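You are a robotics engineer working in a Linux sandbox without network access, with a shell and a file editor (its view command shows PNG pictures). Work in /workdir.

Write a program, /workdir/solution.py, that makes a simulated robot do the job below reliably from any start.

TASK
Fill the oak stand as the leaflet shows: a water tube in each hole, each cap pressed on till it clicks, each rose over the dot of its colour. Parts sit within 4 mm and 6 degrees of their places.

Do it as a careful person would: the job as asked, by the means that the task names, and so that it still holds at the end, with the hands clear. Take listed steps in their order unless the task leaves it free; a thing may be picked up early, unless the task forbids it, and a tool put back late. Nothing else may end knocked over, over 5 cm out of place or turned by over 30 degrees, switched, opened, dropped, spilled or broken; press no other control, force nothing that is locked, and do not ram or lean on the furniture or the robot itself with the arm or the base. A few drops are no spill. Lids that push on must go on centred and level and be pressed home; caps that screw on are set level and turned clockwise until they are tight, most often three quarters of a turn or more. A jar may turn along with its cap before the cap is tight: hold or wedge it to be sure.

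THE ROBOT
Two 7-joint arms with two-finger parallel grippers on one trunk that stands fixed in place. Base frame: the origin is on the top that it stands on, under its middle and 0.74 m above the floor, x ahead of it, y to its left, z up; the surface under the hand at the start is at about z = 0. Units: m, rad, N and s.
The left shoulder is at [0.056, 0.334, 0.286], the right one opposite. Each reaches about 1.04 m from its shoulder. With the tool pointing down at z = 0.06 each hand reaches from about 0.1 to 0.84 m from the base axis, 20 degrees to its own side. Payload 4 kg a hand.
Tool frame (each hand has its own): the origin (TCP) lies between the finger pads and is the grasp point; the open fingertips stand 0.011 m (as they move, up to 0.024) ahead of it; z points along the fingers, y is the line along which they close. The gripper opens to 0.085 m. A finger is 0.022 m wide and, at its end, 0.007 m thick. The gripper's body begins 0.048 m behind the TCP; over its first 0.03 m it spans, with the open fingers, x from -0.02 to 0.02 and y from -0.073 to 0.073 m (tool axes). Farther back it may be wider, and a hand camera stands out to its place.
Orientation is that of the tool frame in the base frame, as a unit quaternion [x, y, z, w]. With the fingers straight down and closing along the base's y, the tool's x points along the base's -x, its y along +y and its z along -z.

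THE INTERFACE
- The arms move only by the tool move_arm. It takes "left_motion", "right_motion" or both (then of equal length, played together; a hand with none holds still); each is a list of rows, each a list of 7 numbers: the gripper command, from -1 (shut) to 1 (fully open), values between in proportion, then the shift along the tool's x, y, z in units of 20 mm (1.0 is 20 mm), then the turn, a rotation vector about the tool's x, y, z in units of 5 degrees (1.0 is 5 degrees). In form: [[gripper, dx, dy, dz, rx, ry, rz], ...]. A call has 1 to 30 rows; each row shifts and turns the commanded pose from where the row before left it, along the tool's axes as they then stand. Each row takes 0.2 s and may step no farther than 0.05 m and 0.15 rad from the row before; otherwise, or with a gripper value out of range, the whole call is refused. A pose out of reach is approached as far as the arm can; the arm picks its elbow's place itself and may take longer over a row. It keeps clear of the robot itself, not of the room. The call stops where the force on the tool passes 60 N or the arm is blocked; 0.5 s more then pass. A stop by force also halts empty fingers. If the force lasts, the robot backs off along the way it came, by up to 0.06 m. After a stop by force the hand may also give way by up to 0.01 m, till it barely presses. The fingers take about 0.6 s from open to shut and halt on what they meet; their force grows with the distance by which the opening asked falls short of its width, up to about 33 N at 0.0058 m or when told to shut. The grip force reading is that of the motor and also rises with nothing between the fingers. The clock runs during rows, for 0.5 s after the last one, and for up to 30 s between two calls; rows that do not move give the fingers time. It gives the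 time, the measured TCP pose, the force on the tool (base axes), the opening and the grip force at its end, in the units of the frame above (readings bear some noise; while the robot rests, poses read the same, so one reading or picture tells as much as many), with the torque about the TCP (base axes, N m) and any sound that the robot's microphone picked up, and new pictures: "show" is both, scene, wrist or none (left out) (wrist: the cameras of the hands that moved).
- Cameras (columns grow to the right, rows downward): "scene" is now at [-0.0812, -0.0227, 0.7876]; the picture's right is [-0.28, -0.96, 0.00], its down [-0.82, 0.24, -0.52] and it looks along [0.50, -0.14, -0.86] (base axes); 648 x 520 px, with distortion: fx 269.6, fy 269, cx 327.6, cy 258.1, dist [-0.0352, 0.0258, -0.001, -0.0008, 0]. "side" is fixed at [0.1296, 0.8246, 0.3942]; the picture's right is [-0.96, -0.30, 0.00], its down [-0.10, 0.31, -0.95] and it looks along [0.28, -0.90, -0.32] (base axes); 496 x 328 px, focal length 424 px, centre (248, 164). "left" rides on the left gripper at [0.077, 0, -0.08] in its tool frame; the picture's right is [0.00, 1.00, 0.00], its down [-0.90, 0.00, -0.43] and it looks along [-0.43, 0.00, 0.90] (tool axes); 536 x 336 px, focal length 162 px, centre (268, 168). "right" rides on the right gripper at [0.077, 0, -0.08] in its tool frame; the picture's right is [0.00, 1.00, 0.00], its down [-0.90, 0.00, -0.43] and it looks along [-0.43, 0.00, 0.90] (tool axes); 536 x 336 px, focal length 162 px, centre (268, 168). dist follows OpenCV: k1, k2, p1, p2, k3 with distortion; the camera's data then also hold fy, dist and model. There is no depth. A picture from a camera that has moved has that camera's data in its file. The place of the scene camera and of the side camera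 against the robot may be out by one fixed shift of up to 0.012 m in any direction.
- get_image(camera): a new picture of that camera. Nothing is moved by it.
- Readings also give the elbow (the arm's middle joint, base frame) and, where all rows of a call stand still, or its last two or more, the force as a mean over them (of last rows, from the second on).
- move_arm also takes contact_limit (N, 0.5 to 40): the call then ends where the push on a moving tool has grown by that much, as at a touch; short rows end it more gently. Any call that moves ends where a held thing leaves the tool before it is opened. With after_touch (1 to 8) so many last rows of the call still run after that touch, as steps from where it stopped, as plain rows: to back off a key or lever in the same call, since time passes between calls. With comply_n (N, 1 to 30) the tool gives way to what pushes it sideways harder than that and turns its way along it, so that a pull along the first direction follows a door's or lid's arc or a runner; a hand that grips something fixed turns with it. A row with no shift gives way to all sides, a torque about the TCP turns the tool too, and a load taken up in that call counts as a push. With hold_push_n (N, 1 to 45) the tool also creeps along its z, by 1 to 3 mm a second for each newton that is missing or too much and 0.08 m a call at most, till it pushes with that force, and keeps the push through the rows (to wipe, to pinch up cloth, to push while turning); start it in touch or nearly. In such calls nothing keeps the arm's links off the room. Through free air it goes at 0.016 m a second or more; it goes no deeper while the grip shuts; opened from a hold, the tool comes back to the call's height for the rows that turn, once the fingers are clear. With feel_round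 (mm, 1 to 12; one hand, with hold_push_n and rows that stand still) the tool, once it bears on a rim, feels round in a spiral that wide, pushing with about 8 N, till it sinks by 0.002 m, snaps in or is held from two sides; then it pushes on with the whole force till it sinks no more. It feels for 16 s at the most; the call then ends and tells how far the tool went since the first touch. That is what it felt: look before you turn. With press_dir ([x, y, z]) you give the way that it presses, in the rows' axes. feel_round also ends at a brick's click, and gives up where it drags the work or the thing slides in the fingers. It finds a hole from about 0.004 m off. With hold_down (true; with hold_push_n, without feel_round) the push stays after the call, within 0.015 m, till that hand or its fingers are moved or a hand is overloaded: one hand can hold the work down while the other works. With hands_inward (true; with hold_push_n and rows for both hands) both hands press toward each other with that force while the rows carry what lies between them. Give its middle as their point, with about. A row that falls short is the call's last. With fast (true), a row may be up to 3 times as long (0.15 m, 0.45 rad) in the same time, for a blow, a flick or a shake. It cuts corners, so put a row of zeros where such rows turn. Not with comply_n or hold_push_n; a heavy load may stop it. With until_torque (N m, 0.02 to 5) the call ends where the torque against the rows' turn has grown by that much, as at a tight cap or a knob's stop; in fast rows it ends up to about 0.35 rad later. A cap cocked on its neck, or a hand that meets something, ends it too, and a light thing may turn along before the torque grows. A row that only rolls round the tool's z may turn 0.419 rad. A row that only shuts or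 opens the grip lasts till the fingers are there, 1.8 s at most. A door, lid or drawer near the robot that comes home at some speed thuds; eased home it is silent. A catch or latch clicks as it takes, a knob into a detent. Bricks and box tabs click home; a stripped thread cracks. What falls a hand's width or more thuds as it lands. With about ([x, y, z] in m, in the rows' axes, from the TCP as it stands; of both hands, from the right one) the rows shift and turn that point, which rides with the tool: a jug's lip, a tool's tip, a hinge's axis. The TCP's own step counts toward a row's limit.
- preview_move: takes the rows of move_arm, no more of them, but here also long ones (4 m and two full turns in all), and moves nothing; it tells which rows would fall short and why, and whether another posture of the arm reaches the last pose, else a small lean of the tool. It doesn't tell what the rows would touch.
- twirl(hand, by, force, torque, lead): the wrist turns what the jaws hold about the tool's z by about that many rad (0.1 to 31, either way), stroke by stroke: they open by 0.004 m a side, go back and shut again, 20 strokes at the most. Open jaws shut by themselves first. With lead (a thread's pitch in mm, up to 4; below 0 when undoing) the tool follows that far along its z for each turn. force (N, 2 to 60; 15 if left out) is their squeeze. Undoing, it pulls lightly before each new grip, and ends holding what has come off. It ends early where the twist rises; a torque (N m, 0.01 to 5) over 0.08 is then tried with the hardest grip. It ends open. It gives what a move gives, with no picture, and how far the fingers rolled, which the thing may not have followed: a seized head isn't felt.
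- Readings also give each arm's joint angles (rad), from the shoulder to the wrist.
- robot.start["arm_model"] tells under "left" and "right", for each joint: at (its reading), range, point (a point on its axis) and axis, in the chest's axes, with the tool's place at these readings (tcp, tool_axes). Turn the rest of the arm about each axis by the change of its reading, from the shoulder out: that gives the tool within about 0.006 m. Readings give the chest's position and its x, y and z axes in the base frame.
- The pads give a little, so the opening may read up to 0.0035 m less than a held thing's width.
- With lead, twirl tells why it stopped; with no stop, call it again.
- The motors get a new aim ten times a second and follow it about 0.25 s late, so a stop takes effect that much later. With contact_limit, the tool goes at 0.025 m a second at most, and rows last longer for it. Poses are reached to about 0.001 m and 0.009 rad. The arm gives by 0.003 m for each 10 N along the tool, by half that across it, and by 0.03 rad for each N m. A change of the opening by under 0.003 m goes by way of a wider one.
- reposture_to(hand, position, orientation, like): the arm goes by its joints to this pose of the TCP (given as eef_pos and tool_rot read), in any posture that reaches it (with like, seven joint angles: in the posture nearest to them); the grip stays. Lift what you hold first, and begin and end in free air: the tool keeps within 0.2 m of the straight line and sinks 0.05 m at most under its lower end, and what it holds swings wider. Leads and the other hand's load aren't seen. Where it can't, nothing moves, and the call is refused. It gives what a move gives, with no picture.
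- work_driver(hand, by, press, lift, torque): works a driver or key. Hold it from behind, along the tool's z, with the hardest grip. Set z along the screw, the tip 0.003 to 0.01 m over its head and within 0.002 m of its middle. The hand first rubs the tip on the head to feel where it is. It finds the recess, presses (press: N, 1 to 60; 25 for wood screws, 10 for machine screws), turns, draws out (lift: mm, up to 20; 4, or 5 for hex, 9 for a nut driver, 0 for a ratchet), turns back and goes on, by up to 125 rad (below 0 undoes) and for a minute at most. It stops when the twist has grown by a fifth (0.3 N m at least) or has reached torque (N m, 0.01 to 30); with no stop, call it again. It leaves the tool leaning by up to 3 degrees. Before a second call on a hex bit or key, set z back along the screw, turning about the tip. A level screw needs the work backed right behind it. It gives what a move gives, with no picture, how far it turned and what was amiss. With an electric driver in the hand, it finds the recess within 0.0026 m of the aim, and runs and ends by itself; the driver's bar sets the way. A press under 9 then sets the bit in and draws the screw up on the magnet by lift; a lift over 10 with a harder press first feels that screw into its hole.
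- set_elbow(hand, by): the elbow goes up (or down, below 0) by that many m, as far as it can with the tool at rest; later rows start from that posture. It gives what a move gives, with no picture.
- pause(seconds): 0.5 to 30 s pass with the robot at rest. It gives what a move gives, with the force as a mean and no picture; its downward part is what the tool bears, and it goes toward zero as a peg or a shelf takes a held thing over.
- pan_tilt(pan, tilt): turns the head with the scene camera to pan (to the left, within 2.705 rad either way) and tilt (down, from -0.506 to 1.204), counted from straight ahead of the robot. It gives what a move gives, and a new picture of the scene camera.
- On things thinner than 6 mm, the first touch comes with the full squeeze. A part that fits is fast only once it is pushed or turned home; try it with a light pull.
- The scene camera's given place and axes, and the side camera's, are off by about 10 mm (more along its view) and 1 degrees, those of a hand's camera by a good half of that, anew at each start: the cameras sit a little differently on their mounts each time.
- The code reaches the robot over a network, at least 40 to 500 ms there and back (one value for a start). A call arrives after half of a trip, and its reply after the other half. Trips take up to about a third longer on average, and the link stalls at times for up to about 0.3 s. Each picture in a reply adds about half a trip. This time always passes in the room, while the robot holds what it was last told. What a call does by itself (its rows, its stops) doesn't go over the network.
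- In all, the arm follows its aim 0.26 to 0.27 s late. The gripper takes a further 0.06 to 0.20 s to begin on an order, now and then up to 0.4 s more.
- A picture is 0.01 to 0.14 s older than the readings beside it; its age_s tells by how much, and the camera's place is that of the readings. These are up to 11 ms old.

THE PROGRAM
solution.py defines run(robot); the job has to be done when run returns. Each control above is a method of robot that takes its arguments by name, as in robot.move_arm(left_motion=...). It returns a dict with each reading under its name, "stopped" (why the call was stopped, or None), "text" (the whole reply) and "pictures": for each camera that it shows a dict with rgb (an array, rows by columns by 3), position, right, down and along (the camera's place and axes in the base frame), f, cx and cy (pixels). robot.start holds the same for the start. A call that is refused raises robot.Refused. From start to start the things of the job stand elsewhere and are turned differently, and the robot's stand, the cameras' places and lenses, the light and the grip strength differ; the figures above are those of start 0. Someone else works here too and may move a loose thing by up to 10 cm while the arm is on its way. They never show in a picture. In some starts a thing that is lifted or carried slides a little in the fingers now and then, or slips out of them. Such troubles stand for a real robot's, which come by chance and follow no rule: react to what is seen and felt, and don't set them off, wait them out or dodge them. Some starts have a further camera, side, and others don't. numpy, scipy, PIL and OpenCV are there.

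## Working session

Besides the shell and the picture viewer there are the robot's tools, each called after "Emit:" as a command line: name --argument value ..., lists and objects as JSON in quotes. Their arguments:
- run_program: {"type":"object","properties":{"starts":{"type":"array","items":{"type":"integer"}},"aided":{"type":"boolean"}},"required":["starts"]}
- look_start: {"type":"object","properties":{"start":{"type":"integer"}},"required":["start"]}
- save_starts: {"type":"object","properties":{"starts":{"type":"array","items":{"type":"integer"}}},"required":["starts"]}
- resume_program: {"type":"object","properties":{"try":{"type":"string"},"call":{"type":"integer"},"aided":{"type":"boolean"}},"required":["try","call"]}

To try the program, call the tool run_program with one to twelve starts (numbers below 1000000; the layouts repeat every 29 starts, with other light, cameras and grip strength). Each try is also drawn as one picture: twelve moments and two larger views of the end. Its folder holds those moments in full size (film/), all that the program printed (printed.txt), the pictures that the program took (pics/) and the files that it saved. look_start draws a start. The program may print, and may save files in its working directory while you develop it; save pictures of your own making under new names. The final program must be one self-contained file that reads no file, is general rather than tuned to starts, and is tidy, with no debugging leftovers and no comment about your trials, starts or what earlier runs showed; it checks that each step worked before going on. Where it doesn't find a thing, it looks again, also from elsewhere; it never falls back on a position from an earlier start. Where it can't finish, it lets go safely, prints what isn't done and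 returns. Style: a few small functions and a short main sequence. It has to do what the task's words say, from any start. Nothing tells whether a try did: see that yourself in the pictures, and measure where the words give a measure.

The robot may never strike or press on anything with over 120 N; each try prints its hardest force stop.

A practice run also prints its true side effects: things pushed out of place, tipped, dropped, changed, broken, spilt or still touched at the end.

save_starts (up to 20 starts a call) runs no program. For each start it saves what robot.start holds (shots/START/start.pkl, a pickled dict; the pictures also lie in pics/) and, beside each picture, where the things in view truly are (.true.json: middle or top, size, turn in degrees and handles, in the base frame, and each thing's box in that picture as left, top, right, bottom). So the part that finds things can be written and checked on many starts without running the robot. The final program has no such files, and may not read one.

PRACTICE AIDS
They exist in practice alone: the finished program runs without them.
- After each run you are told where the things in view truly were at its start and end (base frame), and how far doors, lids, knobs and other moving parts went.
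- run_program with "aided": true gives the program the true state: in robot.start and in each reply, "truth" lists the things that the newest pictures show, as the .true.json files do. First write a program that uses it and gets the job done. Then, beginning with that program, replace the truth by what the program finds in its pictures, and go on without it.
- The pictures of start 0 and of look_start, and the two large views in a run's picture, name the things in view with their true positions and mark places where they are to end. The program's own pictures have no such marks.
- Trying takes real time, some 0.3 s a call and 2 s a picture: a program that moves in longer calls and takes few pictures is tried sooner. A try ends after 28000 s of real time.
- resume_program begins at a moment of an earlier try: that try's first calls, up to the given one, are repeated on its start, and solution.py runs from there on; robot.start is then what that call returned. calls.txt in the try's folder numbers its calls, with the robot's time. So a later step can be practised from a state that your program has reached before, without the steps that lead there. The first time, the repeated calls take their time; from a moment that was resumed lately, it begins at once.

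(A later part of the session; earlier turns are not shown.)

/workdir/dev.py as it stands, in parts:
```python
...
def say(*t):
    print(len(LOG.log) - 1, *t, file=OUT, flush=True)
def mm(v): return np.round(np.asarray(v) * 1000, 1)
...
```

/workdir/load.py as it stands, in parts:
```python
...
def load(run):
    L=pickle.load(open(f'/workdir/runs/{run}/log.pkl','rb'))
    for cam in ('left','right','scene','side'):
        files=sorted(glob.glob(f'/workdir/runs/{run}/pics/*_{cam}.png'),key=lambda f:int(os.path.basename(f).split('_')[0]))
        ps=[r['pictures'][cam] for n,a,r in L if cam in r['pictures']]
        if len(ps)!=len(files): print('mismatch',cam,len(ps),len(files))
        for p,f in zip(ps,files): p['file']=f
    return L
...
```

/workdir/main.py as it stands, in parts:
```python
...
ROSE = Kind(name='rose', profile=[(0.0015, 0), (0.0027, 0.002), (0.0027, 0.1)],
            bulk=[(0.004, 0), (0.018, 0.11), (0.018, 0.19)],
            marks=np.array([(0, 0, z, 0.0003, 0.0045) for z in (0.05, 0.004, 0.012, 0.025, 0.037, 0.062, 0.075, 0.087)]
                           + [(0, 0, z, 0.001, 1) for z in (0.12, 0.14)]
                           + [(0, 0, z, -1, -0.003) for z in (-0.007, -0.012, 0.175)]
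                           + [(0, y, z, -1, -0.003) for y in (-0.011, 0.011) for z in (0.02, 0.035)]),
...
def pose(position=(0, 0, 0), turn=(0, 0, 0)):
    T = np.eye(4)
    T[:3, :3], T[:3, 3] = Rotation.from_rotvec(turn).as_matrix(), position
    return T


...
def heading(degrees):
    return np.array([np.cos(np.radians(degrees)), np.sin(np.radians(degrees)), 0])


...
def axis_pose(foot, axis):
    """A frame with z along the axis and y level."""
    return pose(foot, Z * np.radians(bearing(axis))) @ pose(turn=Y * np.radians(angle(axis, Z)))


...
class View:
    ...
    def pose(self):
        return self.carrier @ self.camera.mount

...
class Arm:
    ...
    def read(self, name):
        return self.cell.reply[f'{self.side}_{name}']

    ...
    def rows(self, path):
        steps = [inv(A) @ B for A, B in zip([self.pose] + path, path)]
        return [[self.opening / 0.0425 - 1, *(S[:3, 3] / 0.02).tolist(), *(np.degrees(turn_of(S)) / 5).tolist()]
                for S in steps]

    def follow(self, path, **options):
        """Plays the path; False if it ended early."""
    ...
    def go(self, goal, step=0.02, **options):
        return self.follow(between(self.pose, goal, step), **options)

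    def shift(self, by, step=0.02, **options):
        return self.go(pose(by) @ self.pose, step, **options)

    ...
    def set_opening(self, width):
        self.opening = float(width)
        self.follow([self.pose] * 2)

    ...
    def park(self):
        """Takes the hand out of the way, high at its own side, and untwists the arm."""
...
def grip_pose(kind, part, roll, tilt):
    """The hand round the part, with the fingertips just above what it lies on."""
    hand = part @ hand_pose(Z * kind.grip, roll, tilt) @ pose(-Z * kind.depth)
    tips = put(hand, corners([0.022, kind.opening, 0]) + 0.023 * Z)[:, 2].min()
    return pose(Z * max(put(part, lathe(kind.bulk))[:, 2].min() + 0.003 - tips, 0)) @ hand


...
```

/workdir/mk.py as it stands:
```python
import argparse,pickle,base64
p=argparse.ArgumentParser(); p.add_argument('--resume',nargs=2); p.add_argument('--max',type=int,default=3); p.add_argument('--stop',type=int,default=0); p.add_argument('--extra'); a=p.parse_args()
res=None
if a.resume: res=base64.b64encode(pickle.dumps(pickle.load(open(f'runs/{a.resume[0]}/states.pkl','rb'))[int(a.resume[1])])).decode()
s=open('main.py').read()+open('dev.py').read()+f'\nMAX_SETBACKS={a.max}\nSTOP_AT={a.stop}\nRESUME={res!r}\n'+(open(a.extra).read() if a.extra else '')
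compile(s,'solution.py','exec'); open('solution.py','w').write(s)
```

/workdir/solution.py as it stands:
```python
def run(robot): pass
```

```bash
cd /workdir; ls runs/012_start0; python3 - <<'E'
import pickle
for run in ('009_start0','010_start0','012_start0'):
    L=pickle.load(open(f'runs/{run}/log.pkl','rb')); prev=None; rows={}
    for n,a,r in L:
        if 'right_motion' not in a: continue
        ask=round((a['right_motion'][-1][0]+1)*42.5,2); y=round(r['right_eef_pos'][1],2)
        if prev and ask<prev and ask<10: rows.setdefault((y,prev,ask),[]).append(f"{r['right_opening']*1000:.1f}/{r['right_grip_force']:.0f}")
        prev=ask
    print(run)
    for k,v in rows.items(): print(' ',k,*v)
E
```

```text
calls.txt
film
film.png
log.pkl
out.txt
pics
printed.txt
solution.py
009_start0
  (-0.2, 20.0, 5.0) 6.0/0
  (-0.27, 20.0, 4.0) 3.8/29
  (-0.34, 20.0, 3.0) 3.8/29
  (-0.41, 20.0, 2.0) 4.1/29
  (-0.48, 20.0, 1.0) 3.6/28
010_start0
  (-0.2, 20.0, 7.0) 7.4/0
  (-0.27, 20.0, 9.0) 9.6/0
  (-0.27, 9.0, 5.6) 5.6/1
  (-0.34, 20.0, 5.0) 5.8/0
  (-0.41, 20.0, 8.5) 7.7/0
  (-0.41, 8.5, 5.0) 5.8/4
  (-0.48, 20.0, 7.5) 8.2/0
  (-0.48, 7.5, 4.4) 5.5/4
012_start0
  (-0.15, 11.0, 1.0) 0.3/24 0.0/26 0.0/27 0.0/27 0.0/26 0.0/26
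  (-0.15, 20.0, 1.0) 0.0/26 0.1/27 0.0/27 0.1/26 0.1/27 0.0/26
  (-0.15, 11.0, 3.0) 2.0/0 2.0/0 1.8/0 1.9/0 2.5/0 2.7/0
  (-0.15, 20.0, 3.0) 3.0/0 2.9/0 3.2/0 4.0/0 3.1/0 2.2/0
  (-0.15, 11.0, 4.0) 3.3/0 4.6/0 4.8/0 3.3/0 3.0/0 4.8/0
  (-0.15, 20.0, 4.0) 3.4/0 3.2/0 4.7/0 3.4/0 3.0/0 5.1/0
  (-0.15, 11.0, 4.3) 3.6/0 5.3/0 4.1/0 4.7/0 4.9/0 4.1/0
  (-0.15, 20.0, 4.3) 3.8/0 4.5/0 4.3/0 5.1/0 4.3/0 5.4/0
  (-0.15, 11.0, 5.0) 4.5/0 5.1/0 4.4/0 4.7/0 5.6/0 5.2/0
  (-0.15, 20.0, 5.0) 3.9/0 4.5/0 4.6/0 5.9/0 5.6/0 5.7/0
  (-0.15, 11.0, 5.5) 5.2/0 6.5/0 4.3/0 5.2/0 4.2/0 5.1/0
  (-0.15, 20.0, 5.5) 6.0/0 6.5/0 4.8/0 5.6/0 5.4/0 4.5/0
  (-0.15, 11.0, 7.0) 7.7/0 6.7/0 8.0/0 8.2/0 7.1/0 6.3/0
  (-0.15, 20.0, 7.0) 7.4/0 6.6/0 6.5/0 7.8/0 7.0/0 6.3/0
  (-0.2, 20.0, 9.0) 8.8/0
  (-0.2, 9.0, 3.0) 4.5/30 3.6/28 3.6/28 3.6/28 3.6/28 3.8/28 3.8/28 3.6/28
  (-0.2, 13.0, 3.0) 3.5/28 3.7/28 3.8/27 3.6/27 3.8/28 3.7/28 3.7/28 3.4/27
  (-0.2, 20.0, 3.0) 3.7/28 3.6/28 3.7/28 3.4/28 3.5/28 3.7/28 3.4/28 3.7/27
  (-0.2, 9.0, 4.0) 3.4/28 3.4/6 3.5/6 3.9/6 3.6/28 3.5/6 3.8/6 3.3/5
  (-0.2, 13.0, 4.0) 3.5/28 3.5/27 3.6/28 3.4/28 3.7/28 3.7/27 3.8/28 3.4/28
  (-0.2, 20.0, 4.0) 3.4/27 3.7/28 3.7/28 3.5/28 3.8/28 3.6/28 3.6/28 3.6/28
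  (-0.2, 9.0, 4.3) 3.4/3 3.5/3 3.8/3 3.7/3 3.5/3 3.8/4 3.7/3 3.8/3
  (-0.2, 13.0, 4.3) 3.6/3 3.6/3 3.6/3 3.4/3 3.8/3 3.5/3 3.6/3 3.7/3
  (-0.2, 20.0, 4.3) 3.9/4 3.3/3 3.5/3 3.4/3 3.7/3 3.6/3 3.5/3 3.9/3
  (-0.2, 9.0, 4.6) 3.7/3 3.6/3 3.4/3 3.7/4 3.4/4 3.8/3 3.4/3 3.8/3
  (-0.2, 13.0, 4.6) 3.3/3 3.4/3 3.5/3 3.7/3 3.5/3 3.8/3 3.6/3 3.3/3
  (-0.2, 20.0, 4.6) 3.7/3 3.5/3 3.3/4 3.4/3 3.7/3 3.6/4 3.4/3 3.5/3
  (-0.2, 9.0, 4.9) 5.3/0 4.5/0 5.1/0 5.8/0 4.3/0 4.2/0 5.3/0 6.0/0
  (-0.2, 13.0, 4.9) 5.5/0 5.6/0 4.9/0 3.6/3 3.7/4 3.7/3 3.5/3 3.5/3
  (-0.2, 20.0, 4.9) 3.7/3 3.7/3 3.1/3 3.7/3 3.6/3 3.6/3 3.6/3 3.8/3
  (-0.2, 9.0, 5.2) 4.3/0 5.4/0 5.3/0 5.6/0 4.6/0 5.3/0 5.2/0 4.5/0
  (-0.2, 13.0, 5.2) 5.0/0 5.0/0 4.7/0 5.5/0 5.7/0 5.0/0 4.4/0 4.8/0
  (-0.2, 20.0, 5.2) 5.2/0 4.8/0 5.7/0 5.7/0 5.2/0 4.1/0 4.4/0 5.0/0
  (-0.27, 20.0, 9.0) 10.0/0
  (-0.27, 9.0, 5.5) 6.1/0 5.5/3 6.3/0 6.3/0 5.9/0 6.1/0 5.8/4 6.1/0 6.4/0 5.5/1 5.8/0 5.7/3 6.2/0 5.5/1 5.7/2 6.4/0 5.6/2 5.5/3 6.0/0 6.3/0
  (-0.34, 20.0, 9.0) 8.6/0
  (-0.34, 9.0, 5.2) 5.5/0 6.0/0 5.9/0 5.6/1 5.2/4 5.8/1 5.8/2 5.2/4 5.4/3 6.0/0 5.3/4 5.4/3 5.8/2 5.8/0 5.9/0 5.7/3 5.8/0 5.8/3 6.1/0 5.8/3
  (-0.41, 20.0, 9.0) 10.1/0
  (-0.41, 9.0, 4.9) 5.7/4 5.4/5 5.5/4 5.9/5 5.6/5 4.7/29 4.5/0 5.1/0 4.9/0 5.2/0 4.1/2 4.2/3 4.5/4 4.5/3 4.3/3 5.0/0 5.6/0 4.5/3 5.2/0 5.0/0
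  (-0.48, 20.0, 9.0) 10.2/0
  (-0.48, 9.0, 4.6) 5.3/4 5.0/5 5.2/5 5.2/5 5.2/5 5.4/5 5.1/5 5.4/5 5.1/5 5.1/5 5.4/5 5.0/5 5.1/5 5.5/5 5.3/5 5.4/5 5.1/5 5.0/5 5.2/5 5.2/5
```

```bash
cd /workdir; for r in 021_start3 022_start14 025_start8 025_start1 025_start15 025_start9 020_start0; do echo $r $(grep -m3 picked runs/$r/out.txt | awk '{print $4}'); done
cat > x2.py <<'E'

def experiment(cell):
    arm = cell.right
    cell.left.park()
    roses = [t for t in cell.robot.start['truth'] if 'rose' in t['name']]
    def rd(): return f"{arm.opening*1000:.1f}>{arm.read('opening')*1000:.1f}/{arm.read('grip_force')}" + '!' * ('left the tool' in cell.reply['text'])
    def to(w):
        arm.set_opening(w); return rd()
    def touch():
        out = []
        while arm.read('grip_force') < 1 and arm.opening > 0.02: out.append(to(arm.opening - 0.00305))
        return out[-2:]
    for k, (t, side) in enumerate(zip(roses, (-0.4, 0.8, 1.2, -0.2, 3.1))):
        axis = heading(t['yaw'] + 90 - (0, 2, 0, 0, 1)[k]) * np.sin(np.radians(93.5)) + Z * np.cos(np.radians(93.5))
        c = np.array(t['centre']) + Y * side / 1000; c[2] = 0.0263
        part = axis_pose(c - axis * 0.095, axis)
        hand = grip_pose(ROSE, part, 0, -90)
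        arm.opening = 0.052
        arm.go(pose(Z * (0.1 if k == 0 else 0.05)) @ hand, 0.04); arm.go(pose(Z * 0.01) @ hand, 0.02)
        if not arm.shift(Z * (hand[2, 3] - arm.pose[2, 3]), 0.005, contact_limit=4): arm.shift(Z * 0.002)
        say(k, 'z', mm(arm.pose[2, 3]), *trial(arm, k, to, touch, rd))
        to(0.052); arm.shift(Z * 0.05)
E
cat x2.py > x3.py; cat >> x3.py <<'E'

def trial(arm, k, to, touch, rd):
    out = touch(); w = arm.read('opening') - 0.0015
    for i in range(14):
        to(0.054); out.append(to(w))
    return out
E
python3 mk.py --extra x3.py
```

```text
021_start3 33.9 34.3 33.7
022_start14 38.8 38.9 38.4
025_start8 22.8 22.8 22.9
025_start1 32.5 32.7 32.8
025_start15 38.2 37.5 37.6
025_start9 41.7 41.4 41.1
020_start0 32.9 33.0 32.8
```

Emit:
run_program --starts '[15,14]' --aided true

```text
start 15: the program ran to its end; ended at 251 s after 183 calls; force stops 0; side effects: none; picture: runs/028_start15/film.png
truly, at the start (base frame, m): water tube middle [0.341, 0.429, 0.045], turned -94.0 degrees; single rose middle [0.47, -0.284, 0.027], turned -100.0 degrees; water tube middle [0.337, 0.373, 0.045], turned -94.0 degrees; single rose middle [0.509, -0.061, 0.026], turned -93.0 degrees; water tube middle [0.333, 0.317, 0.045], turned -94.0 degrees; single rose middle [0.457, -0.357, 0.027], turned -99.0 degrees; water tube middle [0.395, 0.397, 0.045], turned -94.0 degrees; single rose middle [0.496, -0.14, 0.027], turned -101.0 degrees; water tube middle [0.391, 0.342, 0.045], turned -94.0 degrees; single rose middle [0.483, -0.211, 0.029], turned -97.0 degrees; pierced cap middle [0.201, 0.353, 0.007], turned 159.0 degrees; pierced cap middle [0.485, 0.029, 0.007], turned 47.0 degrees; pierced cap middle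 [0.428, 0.254, 0.007], turned -1.0 degrees; pierced cap middle [0.339, 0.087, 0.011], turned -17.0 degrees; pierced cap middle [0.139, 0.325, 0.007], turned 48.0 degrees; leaflet middle [0.588, 0.29, 0.133], turned -84.0 degrees
truly, at the end (base frame, m): water tube middle [0.341, 0.429, 0.045], turned -94.0 degrees; single rose middle [0.467, -0.284, 0.027], turned -100.0 degrees; water tube middle [0.337, 0.373, 0.045], turned -94.0 degrees; single rose middle [0.509, -0.061, 0.026], turned -92.0 degrees; water tube middle [0.333, 0.317, 0.045], turned -94.0 degrees; single rose middle [0.456, -0.357, 0.027], turned -98.0 degrees; water tube middle [0.395, 0.397, 0.045], turned -94.0 degrees; single rose middle [0.496, -0.14, 0.027], turned -101.0 degrees; water tube middle [0.391, 0.342, 0.045], turned -94.0 degrees; single rose middle [0.483, -0.213, 0.029], turned -96.0 degrees; pierced cap middle [0.201, 0.353, 0.007], turned 159.0 degrees; pierced cap middle [0.485, 0.029, 0.007], turned 47.0 degrees; pierced cap middle [0.428, 0.254, 0.007], turned -1.0 degrees; pierced cap middle [0.339, 0.087, 0.011], turned -17.0 degrees; pierced cap middle [0.139, 0.325, 0.007], turned 48.0 degrees; stem rest middle [0.49, -0.213, 0.018], turned -100.0 degrees

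start 14: the program ran to its end; ended at 250 s after 189 calls; force stops 0; side effects: tube rose0 broken; tube rose4 broken; picture: runs/028_start14/film.png
truly, at the start (base frame, m): water tube middle [0.311, 0.277, 0.045], turned -71.0 degrees; single rose middle [0.36, -0.487, 0.027], turned -100.0 degrees; water tube middle [0.329, 0.224, 0.045], turned -71.0 degrees; single rose middle [0.401, -0.264, 0.026], turned -94.0 degrees; water tube middle [0.347, 0.171, 0.045], turned -71.0 degrees; single rose middle [0.346, -0.56, 0.027], turned -99.0 degrees; water tube middle [0.373, 0.268, 0.045], turned -71.0 degrees; single rose middle [0.387, -0.343, 0.027], turned -102.0 degrees; water tube middle [0.391, 0.215, 0.045], turned -71.0 degrees; single rose middle [0.374, -0.414, 0.029], turned -97.0 degrees; pierced cap middle [0.428, -0.171, 0.007], turned 28.0 degrees; pierced cap middle [0.213, 0.083, 0.007], turned -96.0 degrees; pierced cap middle [0.648, -0.241, 0.007], turned -126.0 degrees; pierced cap middle [0.268, 0.115, 0.007], turned -109.0 degrees; pierced cap middle [0.334, -0.11, 0.007], turned -149.0 degrees; leaflet middle [0.623, 0.09, 0.133], turned -89.0 degrees
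truly, at the end (base frame, m): water tube middle [0.311, 0.277, 0.045], turned -71.0 degrees; single rose middle [0.356, -0.494, 0.027], turned -101.0 degrees; water tube middle [0.329, 0.224, 0.045], turned -71.0 degrees; single rose middle [0.405, -0.274, 0.026], turned -95.0 degrees; water tube middle [0.347, 0.171, 0.045], turned -71.0 degrees; single rose middle [0.345, -0.568, 0.027], turned -99.0 degrees; water tube middle [0.373, 0.268, 0.045], turned -71.0 degrees; single rose middle [0.389, -0.351, 0.027], turned -102.0 degrees; water tube middle [0.391, 0.215, 0.045], turned -71.0 degrees; single rose middle [0.376, -0.421, 0.029], turned -94.0 degrees; pierced cap middle [0.428, -0.171, 0.007], turned 28.0 degrees; pierced cap middle [0.213, 0.083, 0.007], turned -96.0 degrees; pierced cap middle [0.648, -0.241, 0.007], turned -126.0 degrees; pierced cap middle [0.268, 0.115, 0.007], turned -109.0 degrees; pierced cap middle [0.334, -0.11, 0.007], turned -149.0 degrees; stem rest middle [0.382, -0.424, 0.018], turned -101.0 degrees
```

```bash
cd /workdir; grep -h " z " runs/028_start15/out.txt runs/028_start14/out.txt
```

```text
36 0 z 33.9 45.9>45.9/0.0 42.9>44.6/4.9 43.1>44.4/2.5 43.1>44.6/2.4 43.1>44.0/5.0 43.1>44.1/4.7 43.1>43.7/4.9 43.1>44.9/3.8 43.1>44.0/2.6 43.1>44.0/4.3 43.1>45.1/0.0! 43.1>43.7/0.2! 43.1>43.9/0.2 43.1>43.7/0.4 43.1>43.8/0.3 43.1>42.8/0.6
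70 1 z 34.2 49.0>49.1/1.0 47.6>47.5/0.9 47.6>47.7/0.7 47.6>47.7/0.1 47.6>47.8/0.1 47.6>48.2/0.3 47.6>48.1/0.8 47.6>47.9/0.2 47.6>47.7/0.2 47.6>48.0/0.3 47.6>47.9/0.1 47.6>48.1/0.3 47.6>47.8/0.1 47.6>48.0/0.6 47.6>48.3/0.1
108 2 z 36.9 42.9>43.3/0.2 39.8>38.4/30.3 36.9>38.6/8.9 36.9>39.3/8.2 36.9>38.9/7.7 36.9>38.7/8.2 36.9>38.9/7.8 36.9>38.9/8.9 36.9>38.8/8.9 36.9>39.0/8.2 36.9>38.6/8.0 36.9>39.2/6.6 36.9>39.0/7.8 36.9>38.8/7.7 36.9>38.5/8.8 36.9>38.8/8.2
142 3 z 34.7 49.0>49.6/1.2 48.1>48.3/0.2 48.1>48.3/0.0 48.1>48.8/0.0 48.1>48.9/0.0 48.1>48.7/0.1 48.1>48.9/0.3 48.1>48.5/0.0 48.1>48.2/0.0 48.1>48.7/0.0 48.1>48.5/0.0 48.1>48.3/0.2 48.1>48.5/0.0 48.1>48.3/0.0 48.1>48.3/0.2
181 4 z 36.3 39.8>39.7/0.1 36.8>37.4/2.2 35.9>36.8/2.6 35.9>36.7/2.5 35.9>35.9/0.3! 35.9>36.4/0.4 35.9>36.4/0.5 35.9>36.2/0.5 35.9>36.1/0.1 35.9>36.3/0.1 35.9>36.0/0.1 35.9>36.0/0.9 35.9>36.1/0.0 35.9>36.2/0.7 35.9>36.3/0.7 35.9>36.7/0.3
36 0 z 32.5 45.9>46.0/0.1 42.9>43.7/1.2! 42.2>42.6/1.0 42.2>42.6/0.7! 42.2>43.0/0.9 42.2>42.8/0.5 42.2>43.1/0.2 42.2>42.1/0.4 42.2>42.5/1.6 42.2>42.7/0.8 42.2>42.7/0.9 42.2>42.8/0.2 42.2>42.1/0.4 42.2>42.0/0.3 42.2>42.3/0.2 42.2>42.2/0.2
71 1 z 32.4 49.0>49.8/0.4 45.9>45.9/2.1 44.4>44.9/0.7 44.4>45.3/0.2 44.4>43.8/0.4 44.4>44.1/0.1 44.4>44.3/0.2 44.4>44.4/0.5 44.4>44.2/0.1 44.4>44.4/0.0 44.4>44.3/0.1 44.4>44.5/0.0 44.4>44.8/0.0 44.4>44.6/0.1 44.4>44.3/0.1 44.4>44.2/0.1
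109 2 z 37.3 42.9>43.0/0.0 39.8>40.0/12.0 38.5>38.8/1.6 38.5>39.1/0.6 38.5>39.1/0.6 38.5>38.8/1.7 38.5>39.6/1.0 38.5>39.3/0.5 38.5>39.3/0.1 38.5>38.8/1.6 38.5>39.0/1.5 38.5>38.8/0.5 38.5>39.1/0.9 38.5>38.7/1.6 38.5>39.1/1.1 38.5>39.0/0.6
147 3 z 37.4 42.9>43.3/0.1 39.8>40.5/4.4 39.0>40.3/4.2 39.0>40.7/4.0 39.0>40.7/4.8 39.0>40.8/4.2 39.0>40.9/3.5 39.0>40.7/3.8 39.0>40.8/3.9 39.0>40.7/4.3 39.0>40.7/4.1 39.0>40.9/3.9 39.0>40.9/4.1 39.0>40.9/3.3 39.0>40.8/4.2 39.0>40.7/3.8
187 4 z 37.1 36.8>36.9/0.8 33.7>34.4/2.0! 32.9>34.0/3.1! 32.9>33.6/1.6! 32.9>33.5/1.1! 32.9>33.6/0.3 32.9>33.5/1.0 32.9>33.2/1.5 32.9>33.6/0.9 32.9>33.7/0.6 32.9>33.2/1.8 32.9>33.4/1.2 32.9>33.3/0.8 32.9>33.1/1.6 32.9>33.7/1.1 32.9>33.4/0.7
```

```bash
cd /workdir; cat x2.py > x3.py; cat >> x3.py <<'E'

def trial(arm, k, to, touch, rd):
    out = [to((0, 0.033, 0.035, 0.0335, 0.031)[k])]
    arm.follow([arm.pose] * 3); out.append(rd())
    arm.shift(Z * 0.03, 0.01); out.append(rd())
    arm.shift(-Z * 0.029, 0.01); out.append(rd())
    return out
E
python3 mk.py --extra x3.py
```

```text
(no output)
```

Emit:
run_program --starts '[15,14]' --aided true

```text
start 15: the program ran to its end; ended at 72 s after 48 calls; force stops 0; side effects: tube rose0 broken; tube rose1 broken; picture: runs/029_start15/film.png
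truly, at the start (base frame, m): water tube middle [0.341, 0.429, 0.045], turned -94.0 degrees; single rose middle [0.47, -0.284, 0.027], turned -100.0 degrees; water tube middle [0.337, 0.373, 0.045], turned -94.0 degrees; single rose middle [0.509, -0.061, 0.026], turned -93.0 degrees; water tube middle [0.333, 0.317, 0.045], turned -94.0 degrees; single rose middle [0.457, -0.357, 0.027], turned -99.0 degrees; water tube middle [0.395, 0.397, 0.045], turned -94.0 degrees; single rose middle [0.496, -0.14, 0.027], turned -101.0 degrees; water tube middle [0.391, 0.342, 0.045], turned -94.0 degrees; single rose middle [0.483, -0.211, 0.029], turned -97.0 degrees; pierced cap middle [0.201, 0.353, 0.007], turned 159.0 degrees; pierced cap middle [0.485, 0.029, 0.007], turned 47.0 degrees; pierced cap middle [0.428, 0.254, 0.007], turned -1.0 degrees; pierced cap middle [0.339, 0.087, 0.011], turned -17.0 degrees; pierced cap middle [0.139, 0.325, 0.007], turned 48.0 degrees; leaflet middle [0.588, 0.29, 0.133], turned -84.0 degrees
truly, at the end (base frame, m): water tube middle [0.341, 0.429, 0.045], turned -94.0 degrees; single rose middle [0.471, -0.286, 0.027], turned -101.0 degrees; water tube middle [0.337, 0.373, 0.045], turned -94.0 degrees; single rose middle [0.51, -0.063, 0.026], turned -95.0 degrees; water tube middle [0.333, 0.317, 0.045], turned -94.0 degrees; single rose middle [0.458, -0.359, 0.027], turned -99.0 degrees; water tube middle [0.395, 0.397, 0.045], turned -94.0 degrees; single rose middle [0.497, -0.141, 0.027], turned -102.0 degrees; water tube middle [0.391, 0.342, 0.045], turned -94.0 degrees; single rose middle [0.485, -0.211, 0.029], turned -95.0 degrees; pierced cap middle [0.201, 0.353, 0.007], turned 159.0 degrees; pierced cap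 middle [0.485, 0.029, 0.007], turned 47.0 degrees; pierced cap middle [0.428, 0.254, 0.007], turned -1.0 degrees; pierced cap middle [0.339, 0.087, 0.011], turned -17.0 degrees; pierced cap middle [0.139, 0.325, 0.007], turned 48.0 degrees; stem rest middle [0.491, -0.213, 0.018], turned -100.0 degrees

start 14: the program ran to its end; ended at 73 s after 49 calls; force stops 0; side effects: tube rose0 broken; picture: runs/029_start14/film.png
truly, at the start (base frame, m): water tube middle [0.311, 0.277, 0.045], turned -71.0 degrees; single rose middle [0.36, -0.487, 0.027], turned -100.0 degrees; water tube middle [0.329, 0.224, 0.045], turned -71.0 degrees; single rose middle [0.401, -0.264, 0.026], turned -94.0 degrees; water tube middle [0.347, 0.171, 0.045], turned -71.0 degrees; single rose middle [0.346, -0.56, 0.027], turned -99.0 degrees; water tube middle [0.373, 0.268, 0.045], turned -71.0 degrees; single rose middle [0.387, -0.343, 0.027], turned -102.0 degrees; water tube middle [0.391, 0.215, 0.045], turned -71.0 degrees; single rose middle [0.374, -0.414, 0.029], turned -97.0 degrees; pierced cap middle [0.428, -0.171, 0.007], turned 28.0 degrees; pierced cap middle [0.213, 0.083, 0.007], turned -96.0 degrees; pierced cap middle [0.648, -0.241, 0.007], turned -126.0 degrees; pierced cap middle [0.268, 0.115, 0.007], turned -109.0 degrees; pierced cap middle [0.334, -0.11, 0.007], turned -149.0 degrees; leaflet middle [0.623, 0.09, 0.133], turned -89.0 degrees
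truly, at the end (base frame, m): water tube middle [0.311, 0.277, 0.045], turned -71.0 degrees; single rose middle [0.361, -0.487, 0.027], turned -99.0 degrees; water tube middle [0.329, 0.224, 0.045], turned -71.0 degrees; single rose middle [0.401, -0.265, 0.026], turned -93.0 degrees; water tube middle [0.347, 0.171, 0.045], turned -71.0 degrees; single rose middle [0.345, -0.562, 0.027], turned -99.0 degrees; water tube middle [0.373, 0.268, 0.045], turned -71.0 degrees; single rose middle [0.387, -0.344, 0.027], turned -102.0 degrees; water tube middle [0.391, 0.215, 0.045], turned -71.0 degrees; single rose middle [0.373, -0.417, 0.029], turned -97.0 degrees; pierced cap middle [0.428, -0.171, 0.007], turned 28.0 degrees; pierced cap middle [0.213, 0.083, 0.007], turned -96.0 degrees; pierced cap middle [0.648, -0.241, 0.007], turned -126.0 degrees; pierced cap middle [0.268, 0.115, 0.007], turned -109.0 degrees; pierced cap middle [0.334, -0.11, 0.007], turned -149.0 degrees; stem rest middle [0.381, -0.417, 0.018], turned -100.0 degrees
```

```bash
cd /workdir; grep -h " z " runs/029_start15/out.txt runs/029_start14/out.txt
```

```text
9 0 z 33.0 0.0>32.9/35.9 0.0>31.3/31.4 0.0>31.3/30.4 0.0>31.3/30.7
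19 1 z 37.0 33.0>37.0/19.1 33.0>37.0/19.1 33.0>37.0/19.6 33.0>37.0/19.0
28 2 z 35.1 35.0>38.4/15.5 35.0>38.4/15.6 35.0>38.4/14.7 35.0>38.4/15.8
37 3 z 34.6 33.5>37.1/16.0 33.5>37.1/17.5 33.5>37.1/12.5 33.5>37.1/12.8
46 4 z 35.1 31.0>34.2/14.0 31.0>34.2/14.0 31.0>34.2/13.9 31.0>34.2/12.8
9 0 z 33.0 0.0>32.7/29.8 0.0>31.3/31.7 0.0>29.5/33.1 0.0>29.5/33.1
18 1 z 34.6 33.0>37.6/18.2 33.0>37.6/18.0 33.0>37.6/17.3 33.0>37.6/17.2
27 2 z 33.7 35.0>39.0/15.3 35.0>39.0/15.0 35.0>38.4/13.1 35.0>38.1/12.6
37 3 z 37.2 33.5>38.0/16.3 33.5>38.0/16.5 33.5>38.0/15.9 33.5>38.0/17.0
47 4 z 37.3 31.0>34.5/12.2 31.0>34.5/12.6 31.0>34.5/12.5 31.0>34.5/12.5
```

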